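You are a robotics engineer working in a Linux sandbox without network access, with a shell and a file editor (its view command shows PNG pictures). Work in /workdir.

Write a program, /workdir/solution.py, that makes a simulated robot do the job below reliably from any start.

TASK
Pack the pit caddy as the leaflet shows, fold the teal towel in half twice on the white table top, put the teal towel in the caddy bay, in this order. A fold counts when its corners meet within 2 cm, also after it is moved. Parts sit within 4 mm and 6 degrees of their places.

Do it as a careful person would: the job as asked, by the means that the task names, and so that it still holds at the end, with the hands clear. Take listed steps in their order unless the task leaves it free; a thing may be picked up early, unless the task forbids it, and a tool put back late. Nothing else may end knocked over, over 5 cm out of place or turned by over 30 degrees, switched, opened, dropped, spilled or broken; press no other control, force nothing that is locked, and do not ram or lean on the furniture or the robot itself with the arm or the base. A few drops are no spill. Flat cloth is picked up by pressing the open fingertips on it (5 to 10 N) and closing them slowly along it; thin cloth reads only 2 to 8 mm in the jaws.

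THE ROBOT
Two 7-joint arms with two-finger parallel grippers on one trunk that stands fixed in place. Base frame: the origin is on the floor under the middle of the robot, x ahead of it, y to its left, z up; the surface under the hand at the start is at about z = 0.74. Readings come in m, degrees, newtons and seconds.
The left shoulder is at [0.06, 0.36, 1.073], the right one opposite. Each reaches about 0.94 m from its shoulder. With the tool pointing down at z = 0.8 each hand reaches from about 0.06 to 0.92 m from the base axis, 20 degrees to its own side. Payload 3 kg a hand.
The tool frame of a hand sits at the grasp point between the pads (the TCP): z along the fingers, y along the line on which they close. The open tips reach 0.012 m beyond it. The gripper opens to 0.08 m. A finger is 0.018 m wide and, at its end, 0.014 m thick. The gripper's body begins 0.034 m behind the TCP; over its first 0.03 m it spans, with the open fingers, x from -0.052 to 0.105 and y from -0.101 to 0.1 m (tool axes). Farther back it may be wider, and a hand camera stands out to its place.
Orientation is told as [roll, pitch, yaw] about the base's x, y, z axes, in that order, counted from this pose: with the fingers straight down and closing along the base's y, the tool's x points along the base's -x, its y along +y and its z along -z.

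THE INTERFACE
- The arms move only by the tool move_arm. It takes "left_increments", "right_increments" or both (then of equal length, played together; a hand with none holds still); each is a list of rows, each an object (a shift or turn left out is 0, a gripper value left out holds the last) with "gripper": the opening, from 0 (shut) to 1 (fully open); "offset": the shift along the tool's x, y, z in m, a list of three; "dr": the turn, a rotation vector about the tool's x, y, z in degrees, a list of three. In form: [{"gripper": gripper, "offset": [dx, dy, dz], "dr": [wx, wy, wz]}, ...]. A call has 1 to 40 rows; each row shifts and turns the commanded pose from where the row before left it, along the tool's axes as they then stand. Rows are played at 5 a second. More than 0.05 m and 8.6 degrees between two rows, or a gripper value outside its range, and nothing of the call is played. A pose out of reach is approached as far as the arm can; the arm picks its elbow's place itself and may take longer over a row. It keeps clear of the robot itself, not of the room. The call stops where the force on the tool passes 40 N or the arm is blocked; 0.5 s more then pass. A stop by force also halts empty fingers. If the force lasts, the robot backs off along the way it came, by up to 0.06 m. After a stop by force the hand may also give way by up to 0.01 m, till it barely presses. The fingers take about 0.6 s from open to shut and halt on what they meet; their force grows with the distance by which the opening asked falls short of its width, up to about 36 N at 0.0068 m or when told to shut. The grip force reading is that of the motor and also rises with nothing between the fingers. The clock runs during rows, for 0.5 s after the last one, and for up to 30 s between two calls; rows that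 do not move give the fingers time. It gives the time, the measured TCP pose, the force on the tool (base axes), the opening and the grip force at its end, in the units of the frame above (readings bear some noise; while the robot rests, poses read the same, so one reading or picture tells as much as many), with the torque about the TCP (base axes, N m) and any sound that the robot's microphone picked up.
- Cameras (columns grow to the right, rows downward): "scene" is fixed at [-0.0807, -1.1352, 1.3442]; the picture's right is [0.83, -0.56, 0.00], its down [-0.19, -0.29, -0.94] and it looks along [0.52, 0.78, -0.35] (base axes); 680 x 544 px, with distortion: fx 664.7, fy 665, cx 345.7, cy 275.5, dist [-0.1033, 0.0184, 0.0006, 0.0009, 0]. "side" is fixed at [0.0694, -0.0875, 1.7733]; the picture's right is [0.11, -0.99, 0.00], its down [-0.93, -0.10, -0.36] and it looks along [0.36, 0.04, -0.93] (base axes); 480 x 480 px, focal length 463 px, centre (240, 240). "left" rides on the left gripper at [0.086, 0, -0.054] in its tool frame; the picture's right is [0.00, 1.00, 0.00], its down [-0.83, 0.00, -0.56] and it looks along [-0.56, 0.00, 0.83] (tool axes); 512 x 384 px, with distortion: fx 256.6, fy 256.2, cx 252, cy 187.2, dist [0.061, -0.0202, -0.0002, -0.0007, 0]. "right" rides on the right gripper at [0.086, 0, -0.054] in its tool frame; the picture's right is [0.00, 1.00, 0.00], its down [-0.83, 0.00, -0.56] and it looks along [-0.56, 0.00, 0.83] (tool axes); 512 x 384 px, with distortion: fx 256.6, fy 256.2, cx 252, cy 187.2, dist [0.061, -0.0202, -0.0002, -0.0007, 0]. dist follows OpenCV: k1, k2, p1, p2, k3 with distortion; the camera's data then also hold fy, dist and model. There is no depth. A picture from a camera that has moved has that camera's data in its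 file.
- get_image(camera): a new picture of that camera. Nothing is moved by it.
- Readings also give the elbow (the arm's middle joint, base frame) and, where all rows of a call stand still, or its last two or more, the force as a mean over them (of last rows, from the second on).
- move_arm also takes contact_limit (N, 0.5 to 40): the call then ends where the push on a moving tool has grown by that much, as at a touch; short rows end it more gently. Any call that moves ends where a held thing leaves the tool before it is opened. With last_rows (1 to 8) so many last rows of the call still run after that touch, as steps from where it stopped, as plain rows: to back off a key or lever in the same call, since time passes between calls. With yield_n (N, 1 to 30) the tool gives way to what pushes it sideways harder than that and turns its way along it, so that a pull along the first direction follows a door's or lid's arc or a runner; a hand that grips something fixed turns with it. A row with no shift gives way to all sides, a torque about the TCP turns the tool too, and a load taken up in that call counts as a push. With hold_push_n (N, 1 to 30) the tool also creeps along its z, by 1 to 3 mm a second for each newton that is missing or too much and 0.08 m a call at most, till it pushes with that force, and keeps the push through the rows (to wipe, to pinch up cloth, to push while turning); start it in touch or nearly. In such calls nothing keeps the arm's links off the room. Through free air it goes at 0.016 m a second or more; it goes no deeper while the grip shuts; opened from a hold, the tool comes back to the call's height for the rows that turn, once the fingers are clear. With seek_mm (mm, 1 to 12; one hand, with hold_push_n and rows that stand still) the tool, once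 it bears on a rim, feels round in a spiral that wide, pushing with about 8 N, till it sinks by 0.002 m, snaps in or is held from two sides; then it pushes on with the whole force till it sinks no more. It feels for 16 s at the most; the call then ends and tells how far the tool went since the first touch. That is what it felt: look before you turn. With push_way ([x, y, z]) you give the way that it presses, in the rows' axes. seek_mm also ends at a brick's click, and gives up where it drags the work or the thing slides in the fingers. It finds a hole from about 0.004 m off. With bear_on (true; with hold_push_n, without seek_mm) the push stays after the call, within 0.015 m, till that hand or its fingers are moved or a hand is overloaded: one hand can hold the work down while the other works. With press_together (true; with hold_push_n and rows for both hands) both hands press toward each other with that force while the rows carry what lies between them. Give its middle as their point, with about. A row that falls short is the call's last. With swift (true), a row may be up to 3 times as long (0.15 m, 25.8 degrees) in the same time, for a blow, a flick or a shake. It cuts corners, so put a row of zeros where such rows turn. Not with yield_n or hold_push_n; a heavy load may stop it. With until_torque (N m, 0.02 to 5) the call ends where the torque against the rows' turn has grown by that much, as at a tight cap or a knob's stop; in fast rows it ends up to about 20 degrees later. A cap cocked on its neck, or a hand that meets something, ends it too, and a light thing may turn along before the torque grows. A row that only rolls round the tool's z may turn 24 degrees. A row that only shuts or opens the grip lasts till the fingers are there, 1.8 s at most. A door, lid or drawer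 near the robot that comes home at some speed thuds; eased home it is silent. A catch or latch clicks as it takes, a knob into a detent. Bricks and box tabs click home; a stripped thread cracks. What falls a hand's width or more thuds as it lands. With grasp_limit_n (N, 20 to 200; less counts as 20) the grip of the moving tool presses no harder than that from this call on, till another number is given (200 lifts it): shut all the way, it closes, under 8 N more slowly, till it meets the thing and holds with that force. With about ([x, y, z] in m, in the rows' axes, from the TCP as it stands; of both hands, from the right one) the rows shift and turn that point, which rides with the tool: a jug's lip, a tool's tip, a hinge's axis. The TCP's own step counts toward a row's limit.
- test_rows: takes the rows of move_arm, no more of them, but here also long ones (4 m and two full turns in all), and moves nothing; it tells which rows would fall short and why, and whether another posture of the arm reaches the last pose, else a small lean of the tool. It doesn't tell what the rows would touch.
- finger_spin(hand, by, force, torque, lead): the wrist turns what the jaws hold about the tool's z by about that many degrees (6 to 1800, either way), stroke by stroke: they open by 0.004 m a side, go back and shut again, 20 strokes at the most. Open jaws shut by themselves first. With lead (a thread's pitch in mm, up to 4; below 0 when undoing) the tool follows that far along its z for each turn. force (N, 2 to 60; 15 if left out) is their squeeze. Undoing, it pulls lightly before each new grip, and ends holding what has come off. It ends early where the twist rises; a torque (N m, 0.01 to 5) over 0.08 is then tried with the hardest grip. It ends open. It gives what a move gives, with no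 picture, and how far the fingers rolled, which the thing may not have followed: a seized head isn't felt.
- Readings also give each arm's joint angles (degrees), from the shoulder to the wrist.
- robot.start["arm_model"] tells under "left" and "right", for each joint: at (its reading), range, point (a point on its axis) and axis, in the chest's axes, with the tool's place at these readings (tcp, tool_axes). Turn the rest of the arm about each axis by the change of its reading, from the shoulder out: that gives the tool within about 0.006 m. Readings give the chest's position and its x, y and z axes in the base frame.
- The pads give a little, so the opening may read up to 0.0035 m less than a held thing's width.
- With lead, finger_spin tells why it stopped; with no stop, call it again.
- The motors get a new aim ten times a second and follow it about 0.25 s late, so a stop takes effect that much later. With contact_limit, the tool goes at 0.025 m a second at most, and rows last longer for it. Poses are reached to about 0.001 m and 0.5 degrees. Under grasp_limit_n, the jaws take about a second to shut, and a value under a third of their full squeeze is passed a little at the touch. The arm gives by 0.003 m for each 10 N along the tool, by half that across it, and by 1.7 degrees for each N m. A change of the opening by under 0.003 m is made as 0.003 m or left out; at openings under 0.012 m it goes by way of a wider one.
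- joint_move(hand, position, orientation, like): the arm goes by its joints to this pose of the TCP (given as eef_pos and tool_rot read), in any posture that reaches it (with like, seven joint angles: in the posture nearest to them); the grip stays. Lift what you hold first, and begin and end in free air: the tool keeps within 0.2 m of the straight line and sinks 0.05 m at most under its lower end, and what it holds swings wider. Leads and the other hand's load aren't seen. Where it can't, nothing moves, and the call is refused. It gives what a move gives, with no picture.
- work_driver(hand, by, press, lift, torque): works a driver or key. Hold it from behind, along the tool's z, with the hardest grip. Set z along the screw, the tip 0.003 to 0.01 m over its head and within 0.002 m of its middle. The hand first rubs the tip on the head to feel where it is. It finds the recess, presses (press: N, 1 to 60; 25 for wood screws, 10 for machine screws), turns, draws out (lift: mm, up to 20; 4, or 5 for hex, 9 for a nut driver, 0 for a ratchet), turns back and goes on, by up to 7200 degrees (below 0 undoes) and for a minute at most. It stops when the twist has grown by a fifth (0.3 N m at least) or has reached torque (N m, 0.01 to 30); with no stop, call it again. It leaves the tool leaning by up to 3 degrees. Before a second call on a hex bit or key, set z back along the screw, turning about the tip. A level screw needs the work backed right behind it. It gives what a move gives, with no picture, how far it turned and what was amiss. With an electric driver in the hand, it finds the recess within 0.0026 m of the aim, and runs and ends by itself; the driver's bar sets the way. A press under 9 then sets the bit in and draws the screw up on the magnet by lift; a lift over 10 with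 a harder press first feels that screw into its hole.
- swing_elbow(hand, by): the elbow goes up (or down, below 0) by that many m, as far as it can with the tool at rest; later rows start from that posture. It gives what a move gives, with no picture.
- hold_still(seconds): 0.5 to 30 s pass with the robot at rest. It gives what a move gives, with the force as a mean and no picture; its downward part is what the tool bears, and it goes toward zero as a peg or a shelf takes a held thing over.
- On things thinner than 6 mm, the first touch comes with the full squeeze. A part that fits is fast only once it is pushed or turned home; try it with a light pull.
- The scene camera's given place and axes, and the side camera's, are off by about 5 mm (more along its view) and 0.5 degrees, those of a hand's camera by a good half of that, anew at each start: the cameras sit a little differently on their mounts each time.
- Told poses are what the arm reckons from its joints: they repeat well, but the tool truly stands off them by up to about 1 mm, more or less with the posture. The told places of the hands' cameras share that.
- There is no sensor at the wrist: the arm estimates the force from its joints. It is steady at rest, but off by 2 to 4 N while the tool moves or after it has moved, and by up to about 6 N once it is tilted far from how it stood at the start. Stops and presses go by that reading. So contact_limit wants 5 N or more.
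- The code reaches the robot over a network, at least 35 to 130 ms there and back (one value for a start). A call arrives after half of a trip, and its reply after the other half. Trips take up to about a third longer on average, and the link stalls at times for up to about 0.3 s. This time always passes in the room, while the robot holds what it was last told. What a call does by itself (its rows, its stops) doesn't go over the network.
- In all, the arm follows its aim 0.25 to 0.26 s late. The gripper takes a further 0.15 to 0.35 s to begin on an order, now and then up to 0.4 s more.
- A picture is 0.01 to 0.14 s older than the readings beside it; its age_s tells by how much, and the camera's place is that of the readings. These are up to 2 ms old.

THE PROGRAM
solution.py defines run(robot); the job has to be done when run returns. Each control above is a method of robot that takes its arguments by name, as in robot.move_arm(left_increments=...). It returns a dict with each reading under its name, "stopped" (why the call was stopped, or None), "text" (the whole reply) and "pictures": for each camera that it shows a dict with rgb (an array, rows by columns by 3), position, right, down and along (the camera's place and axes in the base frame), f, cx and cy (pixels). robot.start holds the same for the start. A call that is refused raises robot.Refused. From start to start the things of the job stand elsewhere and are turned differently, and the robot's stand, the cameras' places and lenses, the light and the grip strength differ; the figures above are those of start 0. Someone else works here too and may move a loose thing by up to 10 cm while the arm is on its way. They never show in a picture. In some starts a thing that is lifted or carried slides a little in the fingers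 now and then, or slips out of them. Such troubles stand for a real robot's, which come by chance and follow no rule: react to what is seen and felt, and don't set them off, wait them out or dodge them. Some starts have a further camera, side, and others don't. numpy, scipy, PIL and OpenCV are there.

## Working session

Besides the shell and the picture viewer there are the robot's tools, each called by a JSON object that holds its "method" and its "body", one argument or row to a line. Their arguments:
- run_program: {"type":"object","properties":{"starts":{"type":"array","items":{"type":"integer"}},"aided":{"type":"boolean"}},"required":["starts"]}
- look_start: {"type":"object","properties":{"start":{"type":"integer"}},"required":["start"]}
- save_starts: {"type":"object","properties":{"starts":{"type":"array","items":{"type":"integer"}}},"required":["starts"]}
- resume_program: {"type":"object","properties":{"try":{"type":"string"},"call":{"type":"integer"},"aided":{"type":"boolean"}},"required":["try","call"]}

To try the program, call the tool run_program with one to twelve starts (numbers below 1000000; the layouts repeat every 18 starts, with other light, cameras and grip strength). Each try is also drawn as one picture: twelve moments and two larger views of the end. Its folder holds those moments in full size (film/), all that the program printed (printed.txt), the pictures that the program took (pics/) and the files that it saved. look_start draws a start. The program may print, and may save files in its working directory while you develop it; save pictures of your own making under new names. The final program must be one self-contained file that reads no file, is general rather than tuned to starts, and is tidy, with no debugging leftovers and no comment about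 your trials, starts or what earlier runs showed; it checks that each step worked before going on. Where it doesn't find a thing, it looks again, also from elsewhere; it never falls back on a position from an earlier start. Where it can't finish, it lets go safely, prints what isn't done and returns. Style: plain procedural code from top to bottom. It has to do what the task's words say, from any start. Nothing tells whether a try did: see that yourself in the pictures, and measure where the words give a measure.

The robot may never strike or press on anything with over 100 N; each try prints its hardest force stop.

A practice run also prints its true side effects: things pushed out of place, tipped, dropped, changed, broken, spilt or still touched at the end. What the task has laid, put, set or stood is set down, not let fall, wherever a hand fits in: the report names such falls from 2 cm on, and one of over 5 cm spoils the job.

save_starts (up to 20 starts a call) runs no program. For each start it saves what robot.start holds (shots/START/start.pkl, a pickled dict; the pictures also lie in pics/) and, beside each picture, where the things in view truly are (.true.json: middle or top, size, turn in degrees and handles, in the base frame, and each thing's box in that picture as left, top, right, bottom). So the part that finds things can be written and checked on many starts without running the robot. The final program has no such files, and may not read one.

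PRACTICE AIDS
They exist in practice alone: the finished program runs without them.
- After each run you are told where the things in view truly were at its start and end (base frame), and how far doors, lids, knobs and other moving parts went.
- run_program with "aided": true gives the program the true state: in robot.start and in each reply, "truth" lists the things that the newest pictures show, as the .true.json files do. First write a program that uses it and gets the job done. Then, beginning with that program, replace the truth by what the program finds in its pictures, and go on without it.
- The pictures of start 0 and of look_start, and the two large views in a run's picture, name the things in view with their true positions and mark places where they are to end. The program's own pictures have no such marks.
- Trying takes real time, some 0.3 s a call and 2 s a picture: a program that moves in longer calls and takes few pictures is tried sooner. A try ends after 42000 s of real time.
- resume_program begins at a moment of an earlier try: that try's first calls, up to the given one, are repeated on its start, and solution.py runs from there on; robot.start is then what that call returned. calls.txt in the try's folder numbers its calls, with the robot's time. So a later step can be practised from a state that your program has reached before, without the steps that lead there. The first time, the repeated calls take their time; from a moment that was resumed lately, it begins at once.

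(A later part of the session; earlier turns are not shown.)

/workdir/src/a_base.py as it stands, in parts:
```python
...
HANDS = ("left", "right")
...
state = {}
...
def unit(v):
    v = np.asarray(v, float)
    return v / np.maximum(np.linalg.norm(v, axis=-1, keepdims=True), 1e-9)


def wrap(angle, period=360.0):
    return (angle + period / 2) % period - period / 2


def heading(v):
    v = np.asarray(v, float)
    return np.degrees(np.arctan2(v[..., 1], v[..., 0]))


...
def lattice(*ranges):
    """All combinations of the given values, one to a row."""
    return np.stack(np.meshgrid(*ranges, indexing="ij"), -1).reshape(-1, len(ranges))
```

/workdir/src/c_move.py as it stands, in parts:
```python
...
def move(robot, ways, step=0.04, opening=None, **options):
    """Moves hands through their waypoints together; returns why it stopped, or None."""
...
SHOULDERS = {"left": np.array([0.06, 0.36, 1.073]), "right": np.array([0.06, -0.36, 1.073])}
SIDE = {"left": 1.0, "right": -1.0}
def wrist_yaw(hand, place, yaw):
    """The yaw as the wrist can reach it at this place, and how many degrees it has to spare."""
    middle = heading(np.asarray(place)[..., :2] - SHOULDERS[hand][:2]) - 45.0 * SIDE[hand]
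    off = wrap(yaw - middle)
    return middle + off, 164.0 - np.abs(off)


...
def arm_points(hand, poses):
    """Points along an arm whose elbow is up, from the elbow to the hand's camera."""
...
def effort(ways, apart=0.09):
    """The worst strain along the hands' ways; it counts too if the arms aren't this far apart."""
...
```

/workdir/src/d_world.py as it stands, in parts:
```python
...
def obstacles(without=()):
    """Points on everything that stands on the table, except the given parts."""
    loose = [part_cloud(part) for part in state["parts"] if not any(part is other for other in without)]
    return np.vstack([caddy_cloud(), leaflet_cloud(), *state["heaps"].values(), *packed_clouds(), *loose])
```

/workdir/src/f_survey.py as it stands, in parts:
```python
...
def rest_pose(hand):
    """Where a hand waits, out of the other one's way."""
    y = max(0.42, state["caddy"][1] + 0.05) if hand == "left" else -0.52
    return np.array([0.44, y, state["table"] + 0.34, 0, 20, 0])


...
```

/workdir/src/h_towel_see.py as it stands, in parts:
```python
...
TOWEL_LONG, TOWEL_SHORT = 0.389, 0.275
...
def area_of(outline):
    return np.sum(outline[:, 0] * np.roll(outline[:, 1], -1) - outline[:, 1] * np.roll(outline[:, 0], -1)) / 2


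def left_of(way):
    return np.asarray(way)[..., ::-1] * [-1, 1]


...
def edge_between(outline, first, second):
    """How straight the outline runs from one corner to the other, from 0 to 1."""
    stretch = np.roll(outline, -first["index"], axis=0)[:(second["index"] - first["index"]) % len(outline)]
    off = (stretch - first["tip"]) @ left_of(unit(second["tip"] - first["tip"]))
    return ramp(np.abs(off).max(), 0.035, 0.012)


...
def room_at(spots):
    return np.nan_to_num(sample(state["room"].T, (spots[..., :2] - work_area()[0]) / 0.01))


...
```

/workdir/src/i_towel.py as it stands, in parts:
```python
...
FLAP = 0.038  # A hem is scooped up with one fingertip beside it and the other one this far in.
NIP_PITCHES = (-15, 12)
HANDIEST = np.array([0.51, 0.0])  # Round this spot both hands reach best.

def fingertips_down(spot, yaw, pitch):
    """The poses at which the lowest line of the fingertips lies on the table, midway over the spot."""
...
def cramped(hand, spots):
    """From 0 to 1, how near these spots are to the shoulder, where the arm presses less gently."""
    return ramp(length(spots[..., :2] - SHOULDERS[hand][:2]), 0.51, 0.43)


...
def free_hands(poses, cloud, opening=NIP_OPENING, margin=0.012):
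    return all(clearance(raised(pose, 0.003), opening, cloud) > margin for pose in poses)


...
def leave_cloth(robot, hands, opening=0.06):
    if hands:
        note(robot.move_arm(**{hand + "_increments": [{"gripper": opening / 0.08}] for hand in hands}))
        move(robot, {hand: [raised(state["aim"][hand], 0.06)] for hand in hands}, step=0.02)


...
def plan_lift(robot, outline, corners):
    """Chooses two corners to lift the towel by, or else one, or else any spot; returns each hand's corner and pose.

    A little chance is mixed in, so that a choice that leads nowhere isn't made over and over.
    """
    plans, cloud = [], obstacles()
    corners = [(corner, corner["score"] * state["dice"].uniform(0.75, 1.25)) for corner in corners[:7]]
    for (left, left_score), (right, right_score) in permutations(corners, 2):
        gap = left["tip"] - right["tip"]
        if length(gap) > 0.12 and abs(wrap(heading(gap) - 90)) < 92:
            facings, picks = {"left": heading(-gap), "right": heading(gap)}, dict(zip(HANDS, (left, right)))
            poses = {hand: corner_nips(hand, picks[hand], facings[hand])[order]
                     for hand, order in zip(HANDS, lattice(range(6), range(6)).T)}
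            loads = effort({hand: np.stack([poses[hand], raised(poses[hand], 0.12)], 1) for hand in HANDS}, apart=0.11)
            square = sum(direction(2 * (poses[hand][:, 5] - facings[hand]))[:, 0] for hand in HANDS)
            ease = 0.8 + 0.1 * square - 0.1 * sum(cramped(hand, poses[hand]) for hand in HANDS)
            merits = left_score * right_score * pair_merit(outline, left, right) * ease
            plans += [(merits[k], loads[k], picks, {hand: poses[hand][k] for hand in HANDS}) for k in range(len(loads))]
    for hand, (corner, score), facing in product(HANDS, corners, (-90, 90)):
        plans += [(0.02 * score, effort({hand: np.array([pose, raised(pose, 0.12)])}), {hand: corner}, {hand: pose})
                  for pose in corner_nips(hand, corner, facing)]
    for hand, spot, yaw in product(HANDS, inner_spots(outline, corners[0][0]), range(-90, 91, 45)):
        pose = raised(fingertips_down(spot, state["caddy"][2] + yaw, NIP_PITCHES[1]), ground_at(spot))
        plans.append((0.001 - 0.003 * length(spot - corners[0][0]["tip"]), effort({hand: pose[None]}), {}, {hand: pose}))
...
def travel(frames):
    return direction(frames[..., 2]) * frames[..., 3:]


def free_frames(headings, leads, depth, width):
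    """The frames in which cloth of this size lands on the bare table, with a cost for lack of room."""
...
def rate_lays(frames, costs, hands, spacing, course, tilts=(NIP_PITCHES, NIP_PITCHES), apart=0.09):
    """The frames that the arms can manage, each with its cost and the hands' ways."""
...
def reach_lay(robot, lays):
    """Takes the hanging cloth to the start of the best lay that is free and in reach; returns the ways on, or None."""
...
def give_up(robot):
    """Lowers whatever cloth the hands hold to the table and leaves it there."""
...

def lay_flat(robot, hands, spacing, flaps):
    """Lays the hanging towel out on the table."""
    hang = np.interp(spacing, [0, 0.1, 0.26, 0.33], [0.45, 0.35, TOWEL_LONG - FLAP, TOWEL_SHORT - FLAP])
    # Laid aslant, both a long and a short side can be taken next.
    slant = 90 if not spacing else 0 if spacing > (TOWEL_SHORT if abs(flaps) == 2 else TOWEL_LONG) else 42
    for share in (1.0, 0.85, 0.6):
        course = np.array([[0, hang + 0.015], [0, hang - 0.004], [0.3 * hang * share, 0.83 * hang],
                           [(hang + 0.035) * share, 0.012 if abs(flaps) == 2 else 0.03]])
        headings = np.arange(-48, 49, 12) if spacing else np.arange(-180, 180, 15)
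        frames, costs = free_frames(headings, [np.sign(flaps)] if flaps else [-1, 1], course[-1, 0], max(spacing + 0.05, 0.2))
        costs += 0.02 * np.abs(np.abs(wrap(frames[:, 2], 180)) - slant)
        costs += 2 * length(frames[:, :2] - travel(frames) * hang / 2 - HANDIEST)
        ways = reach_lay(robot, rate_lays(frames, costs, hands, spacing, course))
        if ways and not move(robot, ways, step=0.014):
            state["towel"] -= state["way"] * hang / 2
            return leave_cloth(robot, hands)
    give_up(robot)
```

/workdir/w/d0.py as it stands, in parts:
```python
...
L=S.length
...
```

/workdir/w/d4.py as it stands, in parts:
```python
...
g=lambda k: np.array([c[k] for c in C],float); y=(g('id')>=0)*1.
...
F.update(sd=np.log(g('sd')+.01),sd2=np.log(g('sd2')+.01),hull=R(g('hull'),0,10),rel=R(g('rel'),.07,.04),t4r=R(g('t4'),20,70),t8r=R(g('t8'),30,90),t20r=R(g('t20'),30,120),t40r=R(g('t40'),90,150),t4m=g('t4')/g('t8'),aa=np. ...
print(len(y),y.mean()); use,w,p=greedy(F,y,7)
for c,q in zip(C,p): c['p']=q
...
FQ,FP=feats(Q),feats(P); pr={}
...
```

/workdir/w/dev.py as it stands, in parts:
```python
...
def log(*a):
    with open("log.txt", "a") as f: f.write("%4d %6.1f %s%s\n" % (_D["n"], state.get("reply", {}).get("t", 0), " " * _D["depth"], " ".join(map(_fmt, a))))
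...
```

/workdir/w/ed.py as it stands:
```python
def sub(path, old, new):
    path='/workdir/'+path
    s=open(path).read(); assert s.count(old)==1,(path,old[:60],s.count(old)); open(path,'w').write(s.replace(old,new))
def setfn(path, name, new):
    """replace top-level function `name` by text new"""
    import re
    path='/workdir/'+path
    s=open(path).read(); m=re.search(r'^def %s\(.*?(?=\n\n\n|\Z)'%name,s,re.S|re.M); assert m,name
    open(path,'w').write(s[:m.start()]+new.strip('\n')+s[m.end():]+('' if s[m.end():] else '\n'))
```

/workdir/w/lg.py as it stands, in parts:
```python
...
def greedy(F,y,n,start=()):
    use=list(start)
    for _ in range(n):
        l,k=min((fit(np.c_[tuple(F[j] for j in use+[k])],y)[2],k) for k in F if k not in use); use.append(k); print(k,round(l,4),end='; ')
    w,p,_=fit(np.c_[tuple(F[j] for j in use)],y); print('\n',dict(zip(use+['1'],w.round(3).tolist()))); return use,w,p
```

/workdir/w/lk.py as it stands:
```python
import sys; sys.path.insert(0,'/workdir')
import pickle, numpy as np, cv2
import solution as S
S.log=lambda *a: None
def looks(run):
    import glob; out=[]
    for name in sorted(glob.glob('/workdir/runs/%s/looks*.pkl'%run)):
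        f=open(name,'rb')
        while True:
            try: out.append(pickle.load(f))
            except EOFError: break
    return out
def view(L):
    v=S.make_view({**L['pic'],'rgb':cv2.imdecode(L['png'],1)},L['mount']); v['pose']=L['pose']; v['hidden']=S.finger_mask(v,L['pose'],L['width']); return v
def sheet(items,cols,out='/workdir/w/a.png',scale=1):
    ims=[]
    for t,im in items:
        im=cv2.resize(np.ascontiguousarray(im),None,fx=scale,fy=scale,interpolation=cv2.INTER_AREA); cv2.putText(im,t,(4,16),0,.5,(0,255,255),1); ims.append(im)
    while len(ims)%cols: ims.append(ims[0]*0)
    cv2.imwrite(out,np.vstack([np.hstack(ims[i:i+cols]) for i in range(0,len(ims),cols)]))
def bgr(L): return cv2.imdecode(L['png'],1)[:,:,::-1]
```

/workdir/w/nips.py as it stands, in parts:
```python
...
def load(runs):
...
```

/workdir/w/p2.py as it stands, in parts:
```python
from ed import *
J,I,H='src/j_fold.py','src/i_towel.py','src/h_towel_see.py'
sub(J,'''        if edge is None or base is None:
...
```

```bash
cd /workdir/w; sed -n '1,/^FQ,FP/p' d4.py | sed 's/print(len(y),y.mean()); use,w,p=greedy(F,y,7)/F["sqe"]=g("sq")*(.35+.65*R(g("sd"),.12,.06)); use,w,p=greedy({k:F[k] for k in ("t20r","t8r","t4r","t40","area","ahead","sqe")},y,0,["t20r","t4r","t40","area","ahead"])/' > d6.py; cat >> d6.py <<'EOF'
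def val(q):
    big=q['area']>.075; k=q['kind']
    if k in('long','short'): return (1 if k=='long' or not big else .6) if q['smin']<.04 else .4
    return {'diag':.35,'cn':.25,'nn':.05,'same':0}[k]*(not big)
def ev(f,tag):
    for big in (0,1):
        b=[max(x['P'],key=f) for x in E if x['P'] and (x['P'][0]['area']>.075)==big and x['act']!='F']; print(tag,big,len(b),'%.3f'%np.mean([val(q) for q in b]),dict(Counter(q['kind'] for q in b)))
def old(q):
    a,b=q['a'],q['b']; sc=lambda c:max(c['sq']*(.35+.65*R(c['sd'],.12,.06)),.08+.17*R(c['t20'],30,120))*(.6 if c['rel']<.07 else 1); gap=b['tip']-a['tip']
    aimed=[R(abs(abs(W(H(w)-H(c['inward'])))-45),30,14) for c,w in((a,gap),(b,-gap)) if c['sq']>.25]; sh=0 if .17<q['sp']<.275 else .7
    return sc(a)*sc(b)*(np.interp(q['d'],[.1,.4],[.08,.22])+np.interp(q['d'],[.12,.21,.29,.33,.4,.42],[0,sh,sh,1,1,0])*(.6*min(aimed,default=0)+.4*q['st']))
for x in E:
    for q in x['P']:
        a,b=({'index':c['i'],'tip':c['tip']} for c in (q['a'],q['b'])); q['st']=max(S.edge_between(x['outline'],a,b),S.edge_between(x['outline'],b,a))
ev(val,'best'); ev(old,'old')
FP['lp']=np.log([q['a']['p']*q['b']['p'] for q in P]); FP['st']=g('st'); FP['sminr']=R(g('smin'),.015,.06); FP['biglong']=R(g('area'),.06,.08)*R(g('d'),.28,.32); FP['smaxr']=R(g('smax'),.1,.2);FP['lsmax']=np.log(g('smax'))
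FP['sqe']=np.array([sum(c['sq']*(.35+.65*R(c['sd'],.12,.06)) for c in (q['a'],q['b'])) for q in P]); FP['amaxr']=R(g('amax'),55,90)
for n in (4,6):
    use,w,p=greedy(FP,np.array([val(q) for q in P]),n)
    for q,v in zip(P,p): q['v']=v
    ev(lambda q:q['v'],'fit')
ev(lambda q:q['a']['p']*q['b']['p']*(.25+R(q['smin'],.06,.015)*R(q['d'],.42,.395)*R(q['smax'],.08,.2)*(1+R(q['area'],.06,.08)*R(q['d'],.28,.32)))*R(q['d'],.06,.16),'hand')
EOF
python3 d6.py
```

```text
 {'t20r': 1.434, 't4r': 1.271, 't40': 0.011, 'area': 28.425, 'ahead': -6.042, '1': -3.593}
acc 0.7444043321299639 [297 987 812 786 942 331]
best 0 475 0.761 {'long': 165, 'diag': 67, 'cn': 64, 'short': 170, 'nn': 9}
best 1 125 0.973 {'short': 6, 'long': 118, 'nn': 1}
old 0 475 0.447 {'cn': 190, 'long': 98, 'diag': 56, 'short': 62, 'nn': 69}
old 1 125 0.782 {'cn': 20, 'long': 90, 'short': 13, 'diag': 2}
lp 0.5321; smin 0.5066; d40 0.5011; dext 0.499; 
 {'lp': 0.533, 'smin': -9.865, 'd40': -1.481, 'dext': 0.871, '1': -0.203}
fit 0 475 0.484 {'cn': 189, 'long': 92, 'nn': 68, 'diag': 57, 'short': 69}
fit 1 125 0.802 {'cn': 18, 'short': 12, 'long': 93, 'nn': 2}
lp 0.5321; smin 0.5066; d40 0.5011; dext 0.499; dextr 0.4977; amaxr 0.4969; 
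 {'lp': 0.516, 'smin': -9.847, 'd40': -1.205, 'dext': 1.236, 'dextr': -0.59, 'amaxr': -0.306, '1': -0.325}
fit 0 475 0.527 {'cn': 186, 'long': 95, 'nn': 64, 'short': 96, 'diag': 34}
fit 1 125 0.840 {'cn': 17, 'long': 102, 'short': 5, 'nn': 1}
hand 0 475 0.514 {'cn': 211, 'long': 66, 'nn': 47, 'short': 108, 'diag': 43}
hand 1 125 0.834 {'cn': 19, 'long': 103, 'short': 2, 'nn': 1}
```

```bash
cd /workdir/w; cat >> d6.py <<'EOF'
for k in (.5,.8):
  for fl in (.15,.3): ev(lambda q:q['a']['p']*q['b']['p']*(fl+R(q['smin'],.06,.015)*R(q['d'],.42,.395)*(1-k*R(q['d']/q['ext'],.85,1))*(1+R(q['area'],.06,.08)*R(q['d'],.28,.32)))*R(q['d'],.06,.2),'hand%s %s'%(k,fl))
EOF
python3 d6.py | tail -8; cat > d7.py <<'EOF'
from d0 import *
for x in D:
    if x['run'][:3]=='096' and S.area_of(x['outline'])>.075 and x['act']!='F' and (x['act']!='long' or any('fold_along -> False' in l for l in x['log'])):
        st=pickle.load(open('/workdir/runs/%s/state.pkl'%x['run'],'rb')); S.state.update(st); cloud=S.obstacles(); s=''
        for i,j in ((0,3),(1,2)):
            a,b=sorted((x['true'][i,:2],x['true'][j,:2]),key=lambda p:-p[1]); u=S.unit(a-b); sp={'left':a-.017*u,'right':b+.017*u}
            best=min(((S.effort({h:P[h][None] for h in P},.11)+9*(not S.free_hands(P.values(),cloud))) for P in ({h:S.fingertips_down(sp[h],S.wrist_yaw(h,sp[h],S.heading(-S.SIDE[h]*u))[0],p) for h,p in zip(S.HANDS,ps)} for ps in S.lattice((-15,12),(-15,12)))))
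            s+=' | th%3d L%.2f R%.2f e%.1f'%(S.heading(u),L(sp['left']-S.SHOULDERS['left'][:2]),L(sp['right']-S.SHOULDERS['right'][:2]),best)+(' front' if min(a[0],b[0])<st['front']+.03 else '')
        print(x['run'][-2:],x['n'],'cy%.2f'%st['caddy'][1],x['prev']['act'],'>',x['act'],'f!'*any('fold_along -> False' in l for l in x['log']),s)
EOF
python3 d7.py; cd ../runs; grep -h -B3 "fold_along -> False" 096*/log.txt | grep -v -E "clean_edge|fold_along ->|TRUE|> fold_along" | cut -c1-170
```

```text
hand0.5 0.15 0 475 0.518 {'cn': 196, 'long': 76, 'nn': 61, 'short': 105, 'diag': 37}
hand0.5 0.15 1 125 0.834 {'cn': 19, 'long': 103, 'short': 2, 'nn': 1}
hand0.5 0.3 0 475 0.521 {'cn': 189, 'long': 76, 'nn': 62, 'short': 107, 'diag': 41}
hand0.5 0.3 1 125 0.834 {'cn': 19, 'long': 103, 'short': 2, 'nn': 1}
hand0.8 0.15 0 475 0.517 {'cn': 198, 'long': 72, 'nn': 62, 'short': 109, 'diag': 34}
hand0.8 0.15 1 125 0.834 {'cn': 19, 'long': 103, 'short': 2, 'nn': 1}
hand0.8 0.3 0 475 0.524 {'cn': 187, 'long': 72, 'nn': 63, 'short': 113, 'diag': 40}
hand0.8 0.3 1 125 0.834 {'cn': 19, 'long': 103, 'short': 2, 'nn': 1}
38 995 cy0.23 short > c   | th 13 L0.74 R0.32 e9.4 | th 12 L0.93 R0.28 e11.2
38 1091 cy0.23 short > c   | th 54 L0.81 R0.46 e1.3 | th 54 L0.56 R0.33 e0.3
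39 594 cy0.48 cn > c   | th 44 L0.61 R0.47 e0.0 | th 87 L0.61 R0.59 e0.0
39 774 cy0.48 long > long f!  | th 89 L0.36 R0.40 e0.2 | th 87 L0.59 R0.59 e0.0
39 803 cy0.48 long > long f!  | th 91 L0.39 R0.39 e9.0 | th 91 L0.62 R0.63 e9.0
40 984 cy0.18 long > diag   | th122 L0.58 R0.65 e9.0 | th122 L0.55 R0.46 e0.0
40 1127 cy0.18 short > diag   | th 33 L0.68 R0.31 e0.5 | th 36 L0.91 R0.42 e11.1
41 670 cy0.18 short > short   | th 37 L0.69 R0.39 e9.4 | th 32 L0.94 R0.42 e2.4
41 703 cy0.18 short > short   | th 36 L0.66 R0.31 e9.4 | th 36 L0.92 R0.45 e2.2
41 743 cy0.18 short > short f!  | th 41 L0.68 R0.33 e9.3 | th 47 L0.91 R0.49 e11.2
41 771 cy0.18 short > c f!  | th 35 L0.68 R0.31 e9.5 | th 34 L0.91 R0.42 e2.1
41 970 cy0.18 short > c   | th 54 L0.82 R0.44 e10.3 | th 55 L0.58 R0.27 e9.8
42 648 cy0.43 long > long f!  | th 62 L0.47 R0.36 e0.1 | th 49 L0.73 R0.46 e9.5
42 726 cy0.43 long > short   | th 91 L0.34 R0.36 e0.3 | th 92 L0.56 R0.57 e9.0
42 944 cy0.43 long > short f!  | th 88 L0.35 R0.35 e0.3 | th 87 L0.58 R0.56 e9.0
42 1149 cy0.43 long > short   | th 59 L0.49 R0.42 e0.0 | th 50 L0.75 R0.48 e9.7
43 940 cy0.33 short > short   | th 33 L0.81 R0.46 e1.1 | th 27 L0.56 R0.47 e9.0
46 765 cy0.33 long > short f!  | th 90 L0.62 R0.61 e9.0 | th 89 L0.38 R0.37 e0.2
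48 1056 cy0.23 long > cn   | th143 L0.65 R0.48 e0.0 | th160 L0.65 R0.63 e0.3
49 668 cy0.28 long > short   | th100 L0.55 R0.57 e9.0 | th115 L0.42 R0.40 e0.0
49 698 cy0.28 short > short   | th100 L0.55 R0.57 e9.0 | th115 L0.42 R0.40 e0.0
49 728 cy0.28 short > diag   | th100 L0.55 R0.57 e9.0 | th115 L0.42 R0.40 e0.0
49 796 cy0.28 short > short   | th 32 L0.84 R0.45 e1.4 | th 20 L0.63 R0.41 e0.3
49 824 cy0.28 short > diag   | th  6 L0.92 R0.34 e2.0 | th  5 L0.72 R0.41 e0.2
--
--
--
--
--
--
```

```bash
cd /workdir/w; cat > mp.py <<'EOF'
from lk import *
def omap(run,extra=(),st=None):
    st=st or pickle.load(open('/workdir/runs/%s/state.pkl'%run,'rb')); S.state.update(st); c=S.obstacles(); cy=st['caddy'][1]; res=.0025
    im=np.full((380,500,3),255,np.uint8); px=lambda p:(int((cy+.25-p[1])/res),int((.97-p[0])/res))
    g=S.lattice(np.arange(.02,.97,.01),np.arange(cy-1,cy+.25,.01))
    for p,r in zip(g,S.room_at(g)):
        if r>.01: cv2.circle(im,px(p),2,(200,255,200) if r>.08 else (230,245,230),-1)
    for p in c[np.argsort(c[:,2])]: cv2.circle(im,px(p),2,cv2.applyColorMap(np.uint8([[min((p[2]-.74)/.2,1)*255]]),cv2.COLORMAP_JET)[0,0].tolist(),-1)
    for h in S.HANDS:
        for r in (.43,.78): cv2.circle(im,px(S.SHOULDERS[h]),int(r/res),(160,160,160),1)
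    for o in extra: cv2.polylines(im,[np.array([px(p) for p in o])],True,(0,0,0),1)
    return im
EOF
cat > d8.py <<'EOF'
from d0 import *; from mp import omap
sheet([('%s %d'%(x['run'],x['n']),omap(x['run'],[x['outline']])) for x in D if x['run'][:3]=='096' and (int(x['run'][-2:]),x['n']) in ((39,774),(39,803),(42,944),(46,765),(41,743),(38,995))],3)
EOF
python3 d8.py; grep -n "def heap_cloud" -A14 ../src/*.py | cut -d- -f3- | cut -c1-160; grep -n "def packed_clouds" -A8 ../src/*.py | cut -d- -f3- | cut -c1-160
```

```text
../src/e_find.py:272:def heap_cloud(views, colour, cells, tallest):
    """Points in a heap of cloth: above the cells, wherever all views show its colour."""
    def shown(points):
        seen = np.array([sample(layer(view, colour), project(view, points)) for view in views])
        return np.isfinite(seen).any(axis=0) & ~(seen < 0.4).any(axis=0)

    cells = cells[shown(cells)]
    points = np.vstack([cells + UP * height for height in span(0.005, tallest, 0.012)])
    return points[shown(points)]
../src/d_world.py:93:def packed_clouds(frame=None):
    return [part_cloud(seated(seat, frame)) for seat in state["seats"] if seat["filled"]]


def obstacles(without=()):
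    """Points on everything that stands on the table, except the given parts."""
    loose = [part_cloud(part) for part in state["parts"] if not any(part is other for other in without)]
    return np.vstack([caddy_cloud(), leaflet_cloud(), *state["heaps"].values(), *packed_clouds(), *loose])
```

View /workdir/w/a.png

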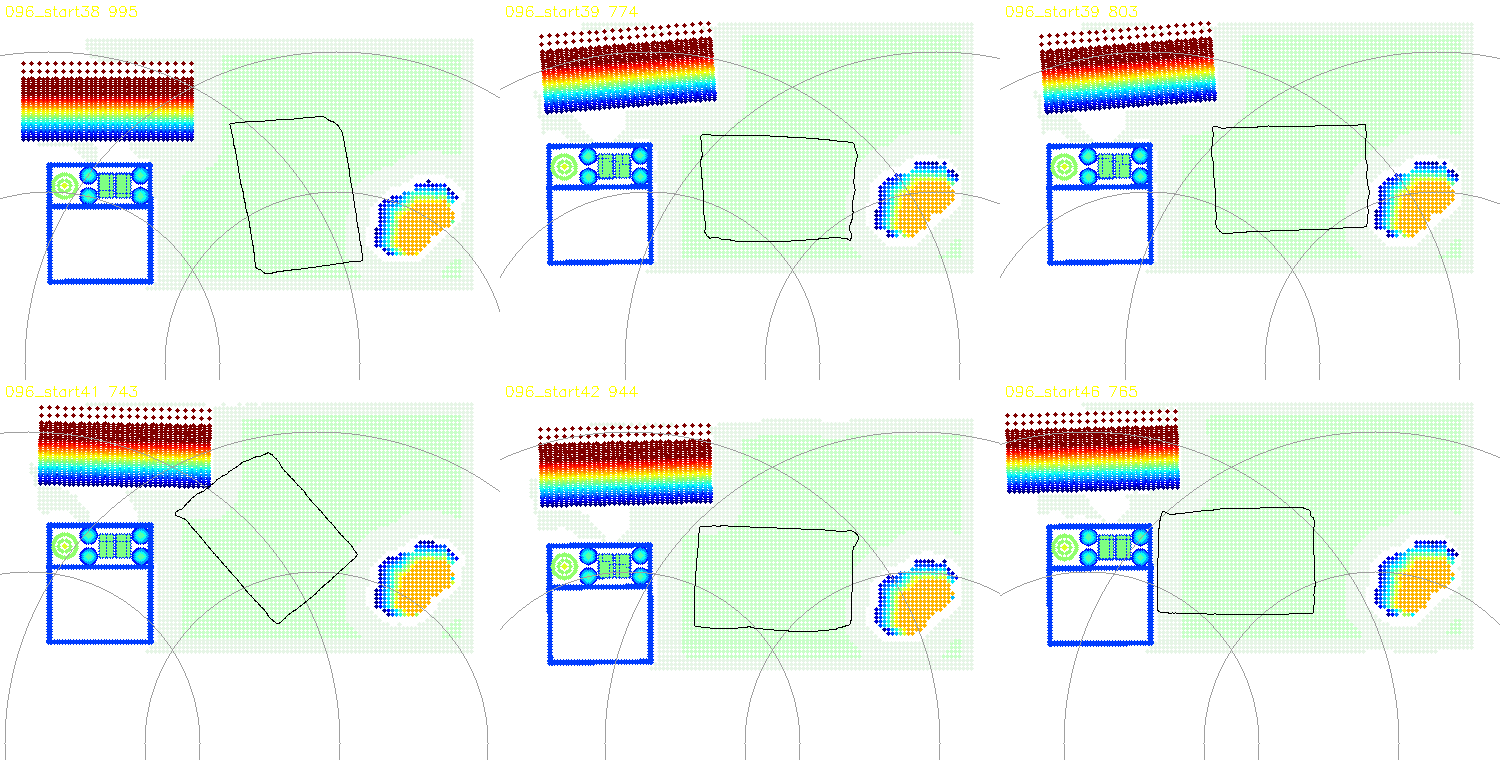

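```bash
cd /workdir/w; cat > p3.py <<'EOF'
from ed import *
J,I,H='src/j_fold.py','src/i_towel.py','src/h_towel_see.py'
setfn(I,'lay_flat','''
def pair_effort(first, second):
    """How hard it would be to pinch cloth at both of these places at once; from about 1 on it can't be done."""
    things, efforts = cKDTree(obstacles()), []
    for spots, pitches in product(((first, second), (second, first)), lattice(NIP_PITCHES, NIP_PITCHES)):
        poses = {hand: fingertips_down(spot, wrist_yaw(hand, spot, heading(other - spot))[0], pitch)[:, None]
                 for hand, spot, other, pitch in zip(HANDS, spots, spots[::-1], pitches)}
        troubles = [effort(poses, apart=0.11), (np.abs(wrap(heading(spots[0] - spots[1]) - 90)) - 65) / (MOST_ASKEW - 65)]
        for hand, spot in zip(HANDS, spots):
            room = things.query(arm_points(hand, poses[hand])[:, 0, -3:], distance_upper_bound=0.1)[0].min(axis=1)
            troubles += [(0.1 - room) / 0.05, (0.07 - room_at(spot)) / 0.05, cramped(hand, spot)]
        efforts.append(np.max(troubles, axis=0) + 0.004 * sum(pitches - NIP_PITCHES[0]))
    return np.min(efforts, axis=0)


def flat_lays(hands, spacing, flaps, hang, share):
    """The ways of laying the hanging towel out, rated also by how well it can be taken next."""
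    course = np.array([[0, hang + 0.015], [0, hang - 0.004], [0.3 * hang * share, 0.83 * hang],
                       [(hang + 0.035) * share, 0.012 if abs(flaps) == 2 else 0.03]])
    headings = np.arange(-60, 61, 10) if spacing else np.arange(-180, 180, 15)
    frames, costs = free_frames(headings, [-1, 1], course[-1, 0], max(spacing + 0.05, 0.2))
    lays = rate_lays(frames, costs + 0.3 * (frames[:, 3] * flaps < 0), hands, spacing, course)
    frames = np.reshape([frame for _, frame, _ in lays], (-1, 4))
    held, back, aside = frames[:, :2], -hang * travel(frames), spacing / 2 * left_of(travel(frames))
    if spacing > TOWEL_SHORT:
        later = np.average([pair_effort(held + part * back + aside, held + part * back - aside) for part in (0.45, 1)],
                           axis=0, weights=[3, 1])
    else:
        later = np.min([pair_effort(held + side * aside, held + side * aside + back) for side in (-1, 1)], axis=0)
    return [(cost + 2 * max(load, 0.3), *rest) for (cost, *rest), load in zip(lays, later)]


def lay_flat(robot, hands, spacing, flaps):
    """Lays the hanging towel out on the table."""
    hang = np.interp(spacing, [0, 0.1, 0.26, 0.33], [0.42, 0.35, TOWEL_LONG - FLAP, TOWEL_SHORT - FLAP])
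    for share in (1.0, 0.85, 0.6):
        ways = reach_lay(robot, flat_lays(hands, spacing, flaps, hang, share))
        if ways and not move(robot, ways, step=0.014):
            state["towel"] -= state["way"] * hang / 2
            return leave_cloth(robot, hands)
    give_up(robot)
''')
sub(I,'''HANDIEST = np.array([0.51, 0.0])  # Round this spot both hands reach best.''','''MOST_ASKEW = 105  # The line between the hands may turn this far before the arms cross.''')
sub(I,'abs(wrap(heading(gap) - 90)) < 92','abs(wrap(heading(gap) - 90)) < MOST_ASKEW')
sub(I,'''SHOULDERS[hand][:2]), 0.51, 0.43)''','''SHOULDERS[hand][:2]), 0.53, 0.35)''')
sub(I,'''- 0.1 * sum(cramped''','''- 0.2 * sum(cramped''')
EOF
python3 p3.py; cd ..; ./build.sh w/dev.py w/e3.py | tail -2; cd w; cat > d9.py <<'EOF'
from mp import *; import time
items=[]
for s in (41,38,46,39):
    run='096_start%d'%s; st=pickle.load(open('/workdir/runs/%s/state.pkl'%run,'rb'))
    for hands,sp,hang in ((S.HANDS,.36,.237),(S.HANDS,.24,.351),(['right'],0,.42)):
        S.state.update(st); S.state['aim']={h:S.rest_pose(h) for h in S.HANDS}; t=time.time(); lays=sorted(S.flat_lays(hands,sp,0,hang,1),key=lambda l:l[0]); ex=[];txt='%d %.1fs'%(s,time.time()-t)
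        for lead in (1,-1):
            l=next((l for l in lays if l[1][3]==lead and all(S.free_hands(w[:0:-1],S.obstacles()) for w in l[2].values())),None)
            if l:
                f=l[1]; a=S.travel(f); b=S.left_of(a)*max(sp,.1)/2; ex.append([f[:2]+b,f[:2]+.03*a,f[:2]-b,f[:2]-b-a*hang,f[:2]+b-a*hang]); txt+=' | %d h%d c%.1f'%(lead,f[2],l[0])
        items.append(('',omap(run,ex,st))); cv2.putText(items[-1][1],txt,(5,340),0,.6,(0,0,0),1)
sheet([items[3*i+j] for j in range(3) for i in range(4)],4,scale=.8)
EOF
python3 d9.py
```

```text
unused ['on_level'] long lines 12
2369 solution.py
```

View /workdir/w/a.png

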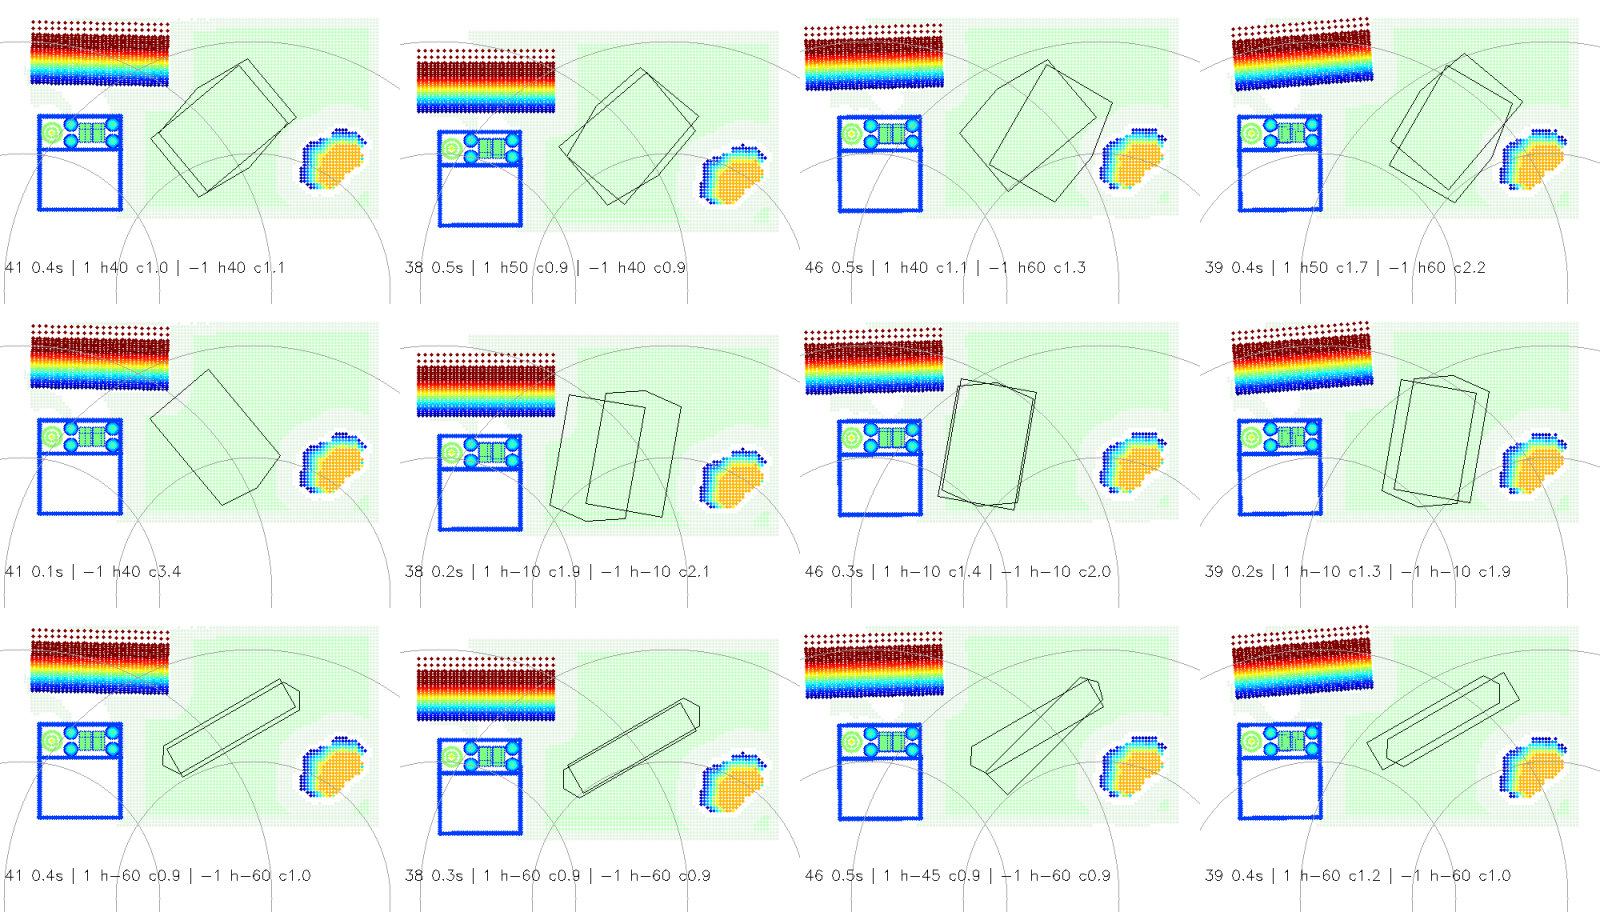

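```bash
cd /workdir/runs/096_start38; grep -n -E "BLOCK|TEXT|UNWIND|REFUSED" log.txt | cut -c1-260; grep -E " STOP " log.txt | grep -v touch | cut -c1-300; grep -E "reach_lay| nip " log.txt | grep -E "\[ *0\.(7[4-9]|8)" | cut -c1-230; head -3 calls.txt | cut -c1-300; cat printed.txt | tail -3 | cut -c1-200; cd ..; grep -c BLOCK 096*/log.txt | tr '\n' ' '; grep -c TEXT 096*/log.txt | cut -d: -f2 | tr '\n' ' '
```

```text
232: 340  523.4  UNWIND unwind left [0.1742, 0.09, 1.217] [0.0519, 0.3579, 1.399] [  82.   69. -114.  128.   42.  106.  -55.] [ -8. -16.   0. 132.  -3.  84.  -7.]
377: 548  853.0 BLOCK [0.0507, 0.4798, 1.377] [0.071, -0.373, 1.399] [-127.   28.  128.  132.  -19.   87.   11.] [-10. -12.  -7. 128.  -8.  81. -19.]
382: 556  867.8 UNWIND unwind left [0.046, 0.4369, 1.39] [0.051, 0.3579, 1.399] [-143.   22.  140.  132.  -14.   86.    4.] [ -8. -16.   1. 132.  -2.  84.  -7.]
493: 713 1128.9 BLOCK [0.0459, 0.477, 1.377] [0.0832, -0.338, 1.398] [ 52. -28. -48. 165. -29.  52.  29.] [-44. -13.  23. 128.  -2.  82. -22.]
508: 735 1156.1 BLOCK [-0.0669, 0.4881, 1.345] [0.1529, -0.3172, 1.383] [ 36. -47. -19. 154. -14.  71. -55.] [-11.   5.  46. 110.  -3.  66. -47.]
824:1174 2030.6  TEXT left hand out of reach, approached as far as the arm can: row 4 (row 4: the arm would meet the other arm; short by 0.013 m and 0.0 degrees)
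826:1175 2032.3 TEXT left hand out of reach, approached as far as the arm can: row 1 (row 1: the arm would meet the other arm; short by 0.024 m and 0.0 degrees)
827:1177 2035.7 TEXT left hand out of reach, approached as far as the arm can: row 1 (row 1: the arm would meet the other arm; short by 0.004 m and 0.0 degrees)
828:1179 2037.2 TEXT left hand out of reach, approached as far as the arm can: row 1 (row 1: the arm would meet the other arm; short by 0.007 m and 0.0 degrees)
831:1182 2039.9 TEXT left hand out of reach, approached as far as the arm can: row 1 (row 1: the arm would meet the other arm; short by 0.034 m and 0.0 degrees)
832:1185 2046.5 BLOCK [0.0918, 0.4879, 1.372] [0.1261, -0.407, 1.389] [-105.   31.  130.  148.  -21.   62.   42.] [ -9.  -0. -26. 116. -12.  82. -31.]
835:1189 2055.5 BLOCK [0.0439, 0.4868, 1.373] [0.0679, -0.3842, 1.399] [-123.   32.  138.  151.  -20.   63.   32.] [ -2. -12. -16. 128. -10.  83. -15.]
838:1192 2060.6 UNWIND unwind left [0.0249, 0.4298, 1.39] [0.051, 0.3571, 1.399] [-142.   26.  156.  152.   -8.   60.   22.] [ -8. -16.   1. 132.  -2.  84.  -7.]
 548  853.0 STOP stopped in row 9 (left hand): the arm was blocked; the commanded pose is now the measured one [] [l, [0.4441 0.403  1.0788], [1.1 2.9 2.1], 0.0799] [r, [ 0.4506 -0.5113  1.0795], [ 0.9 -0.6 -0.3], 0.0795]
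 713 1128.9 STOP stopped in row 4 (left hand): the arm was blocked (forearm on something outside); the commanded pose is now the measured one [] [l, [0.3454 0.3178 0.9023], [-0.8  1.6  1.3], 0.0255] [r, [ 0.4402 -0.5192  1.0806], [ 1.  -0.4  0.9], 0.0799]
 735 1156.1 STOP stopped in row 6 (left hand): the arm was blocked (forearm on something outside); the commanded pose is now the measured one [] [l, [0.3641 0.2789 1.0943], [ 0.6  1.  -0.9], 0.0799] [r, [ 0.5348 -0.0358  1.1   ], [ 0.8  0.4 -0.1], 0.0799]
1185 2046.5 STOP stopped in row 10 (left hand): the arm was blocked (forearm on something outside); the commanded pose is now the measured one [] [l, [0.4067 0.196  1.008 ], [0.2 1.4 0.3], 0.0799]
1189 2055.5 STOP stopped in row 6 (left hand): the arm was blocked; the commanded pose is now the measured one [] [l, [0.4062 0.2636 1.0072], [-0.6  0.6  0.6], 0.0799]
 532  816.2  nip  {right:[  0.7531  -0.215    0.7539   0.     -15.     104.3757]} -> True {left:0.003,right:0.0041} 
 540  835.0  reach_lay -> {left:arr(3, 6),right:arr(3, 6)} [0.809  0.5878] [  0.26  -0.16   1.08   0.    11.95 -54.02] [  0.43  -0.4    1.08  -0.05 -15.1  126.02] 
 860 1399.0  reach_lay -> {left:arr(3, 6),right:arr(3, 6)} [0.809  0.5878] [  0.27  -0.13   1.01   0.02  12.   -54.  ] [  0.53  -0.5    1.01  -0.08  12.08 125.88] 
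 922 1514.7  reach_lay -> {left:arr(3, 6),right:arr(3, 6)} [-0.6691 -0.7431] [  0.55   0.07   1.12   0.02 -15.   -42.02] [  0.75  -0.11   1.12  -0.02  11.95 137.95] 
 956 1581.1  reach_lay -> {left:arr(3, 6),right:arr(3, 6)} [-0.6691 -0.7431] [  0.53   0.04   1.06  -0.02 -15.   -42.02] [  0.75  -0.16   1.06  -0.08  11.92 137.92] 
1047 1771.7  reach_lay -> {left:arr(3, 6),right:arr(3, 6)} [-0.9135 -0.4067] [  0.56   0.07   1.01   0.1   12.   -66.  ] [  0.75  -0.34   1.01  -0.08  12.02 114.  ] 
1 2.5 s move_arm
2 2.6 s get_image
3 2.9 s get_image
Not done: the towel could not be folded neatly
calls 1343 looks 232 filled 10
096_start38/log.txt:5 096_start39/log.txt:0 096_start40/log.txt:6 096_start41/log.txt:0 096_start42/log.txt:1 096_start43/log.txt:3 096_start44/log.txt:0 096_start45/log.txt:0 096_start46/log.txt:1 096_start47/log.txt:0 096_start48/log.txt:2 096_start49/log.txt:0 5 4 7 4 1 0 0 1 1 8 3 9 
```

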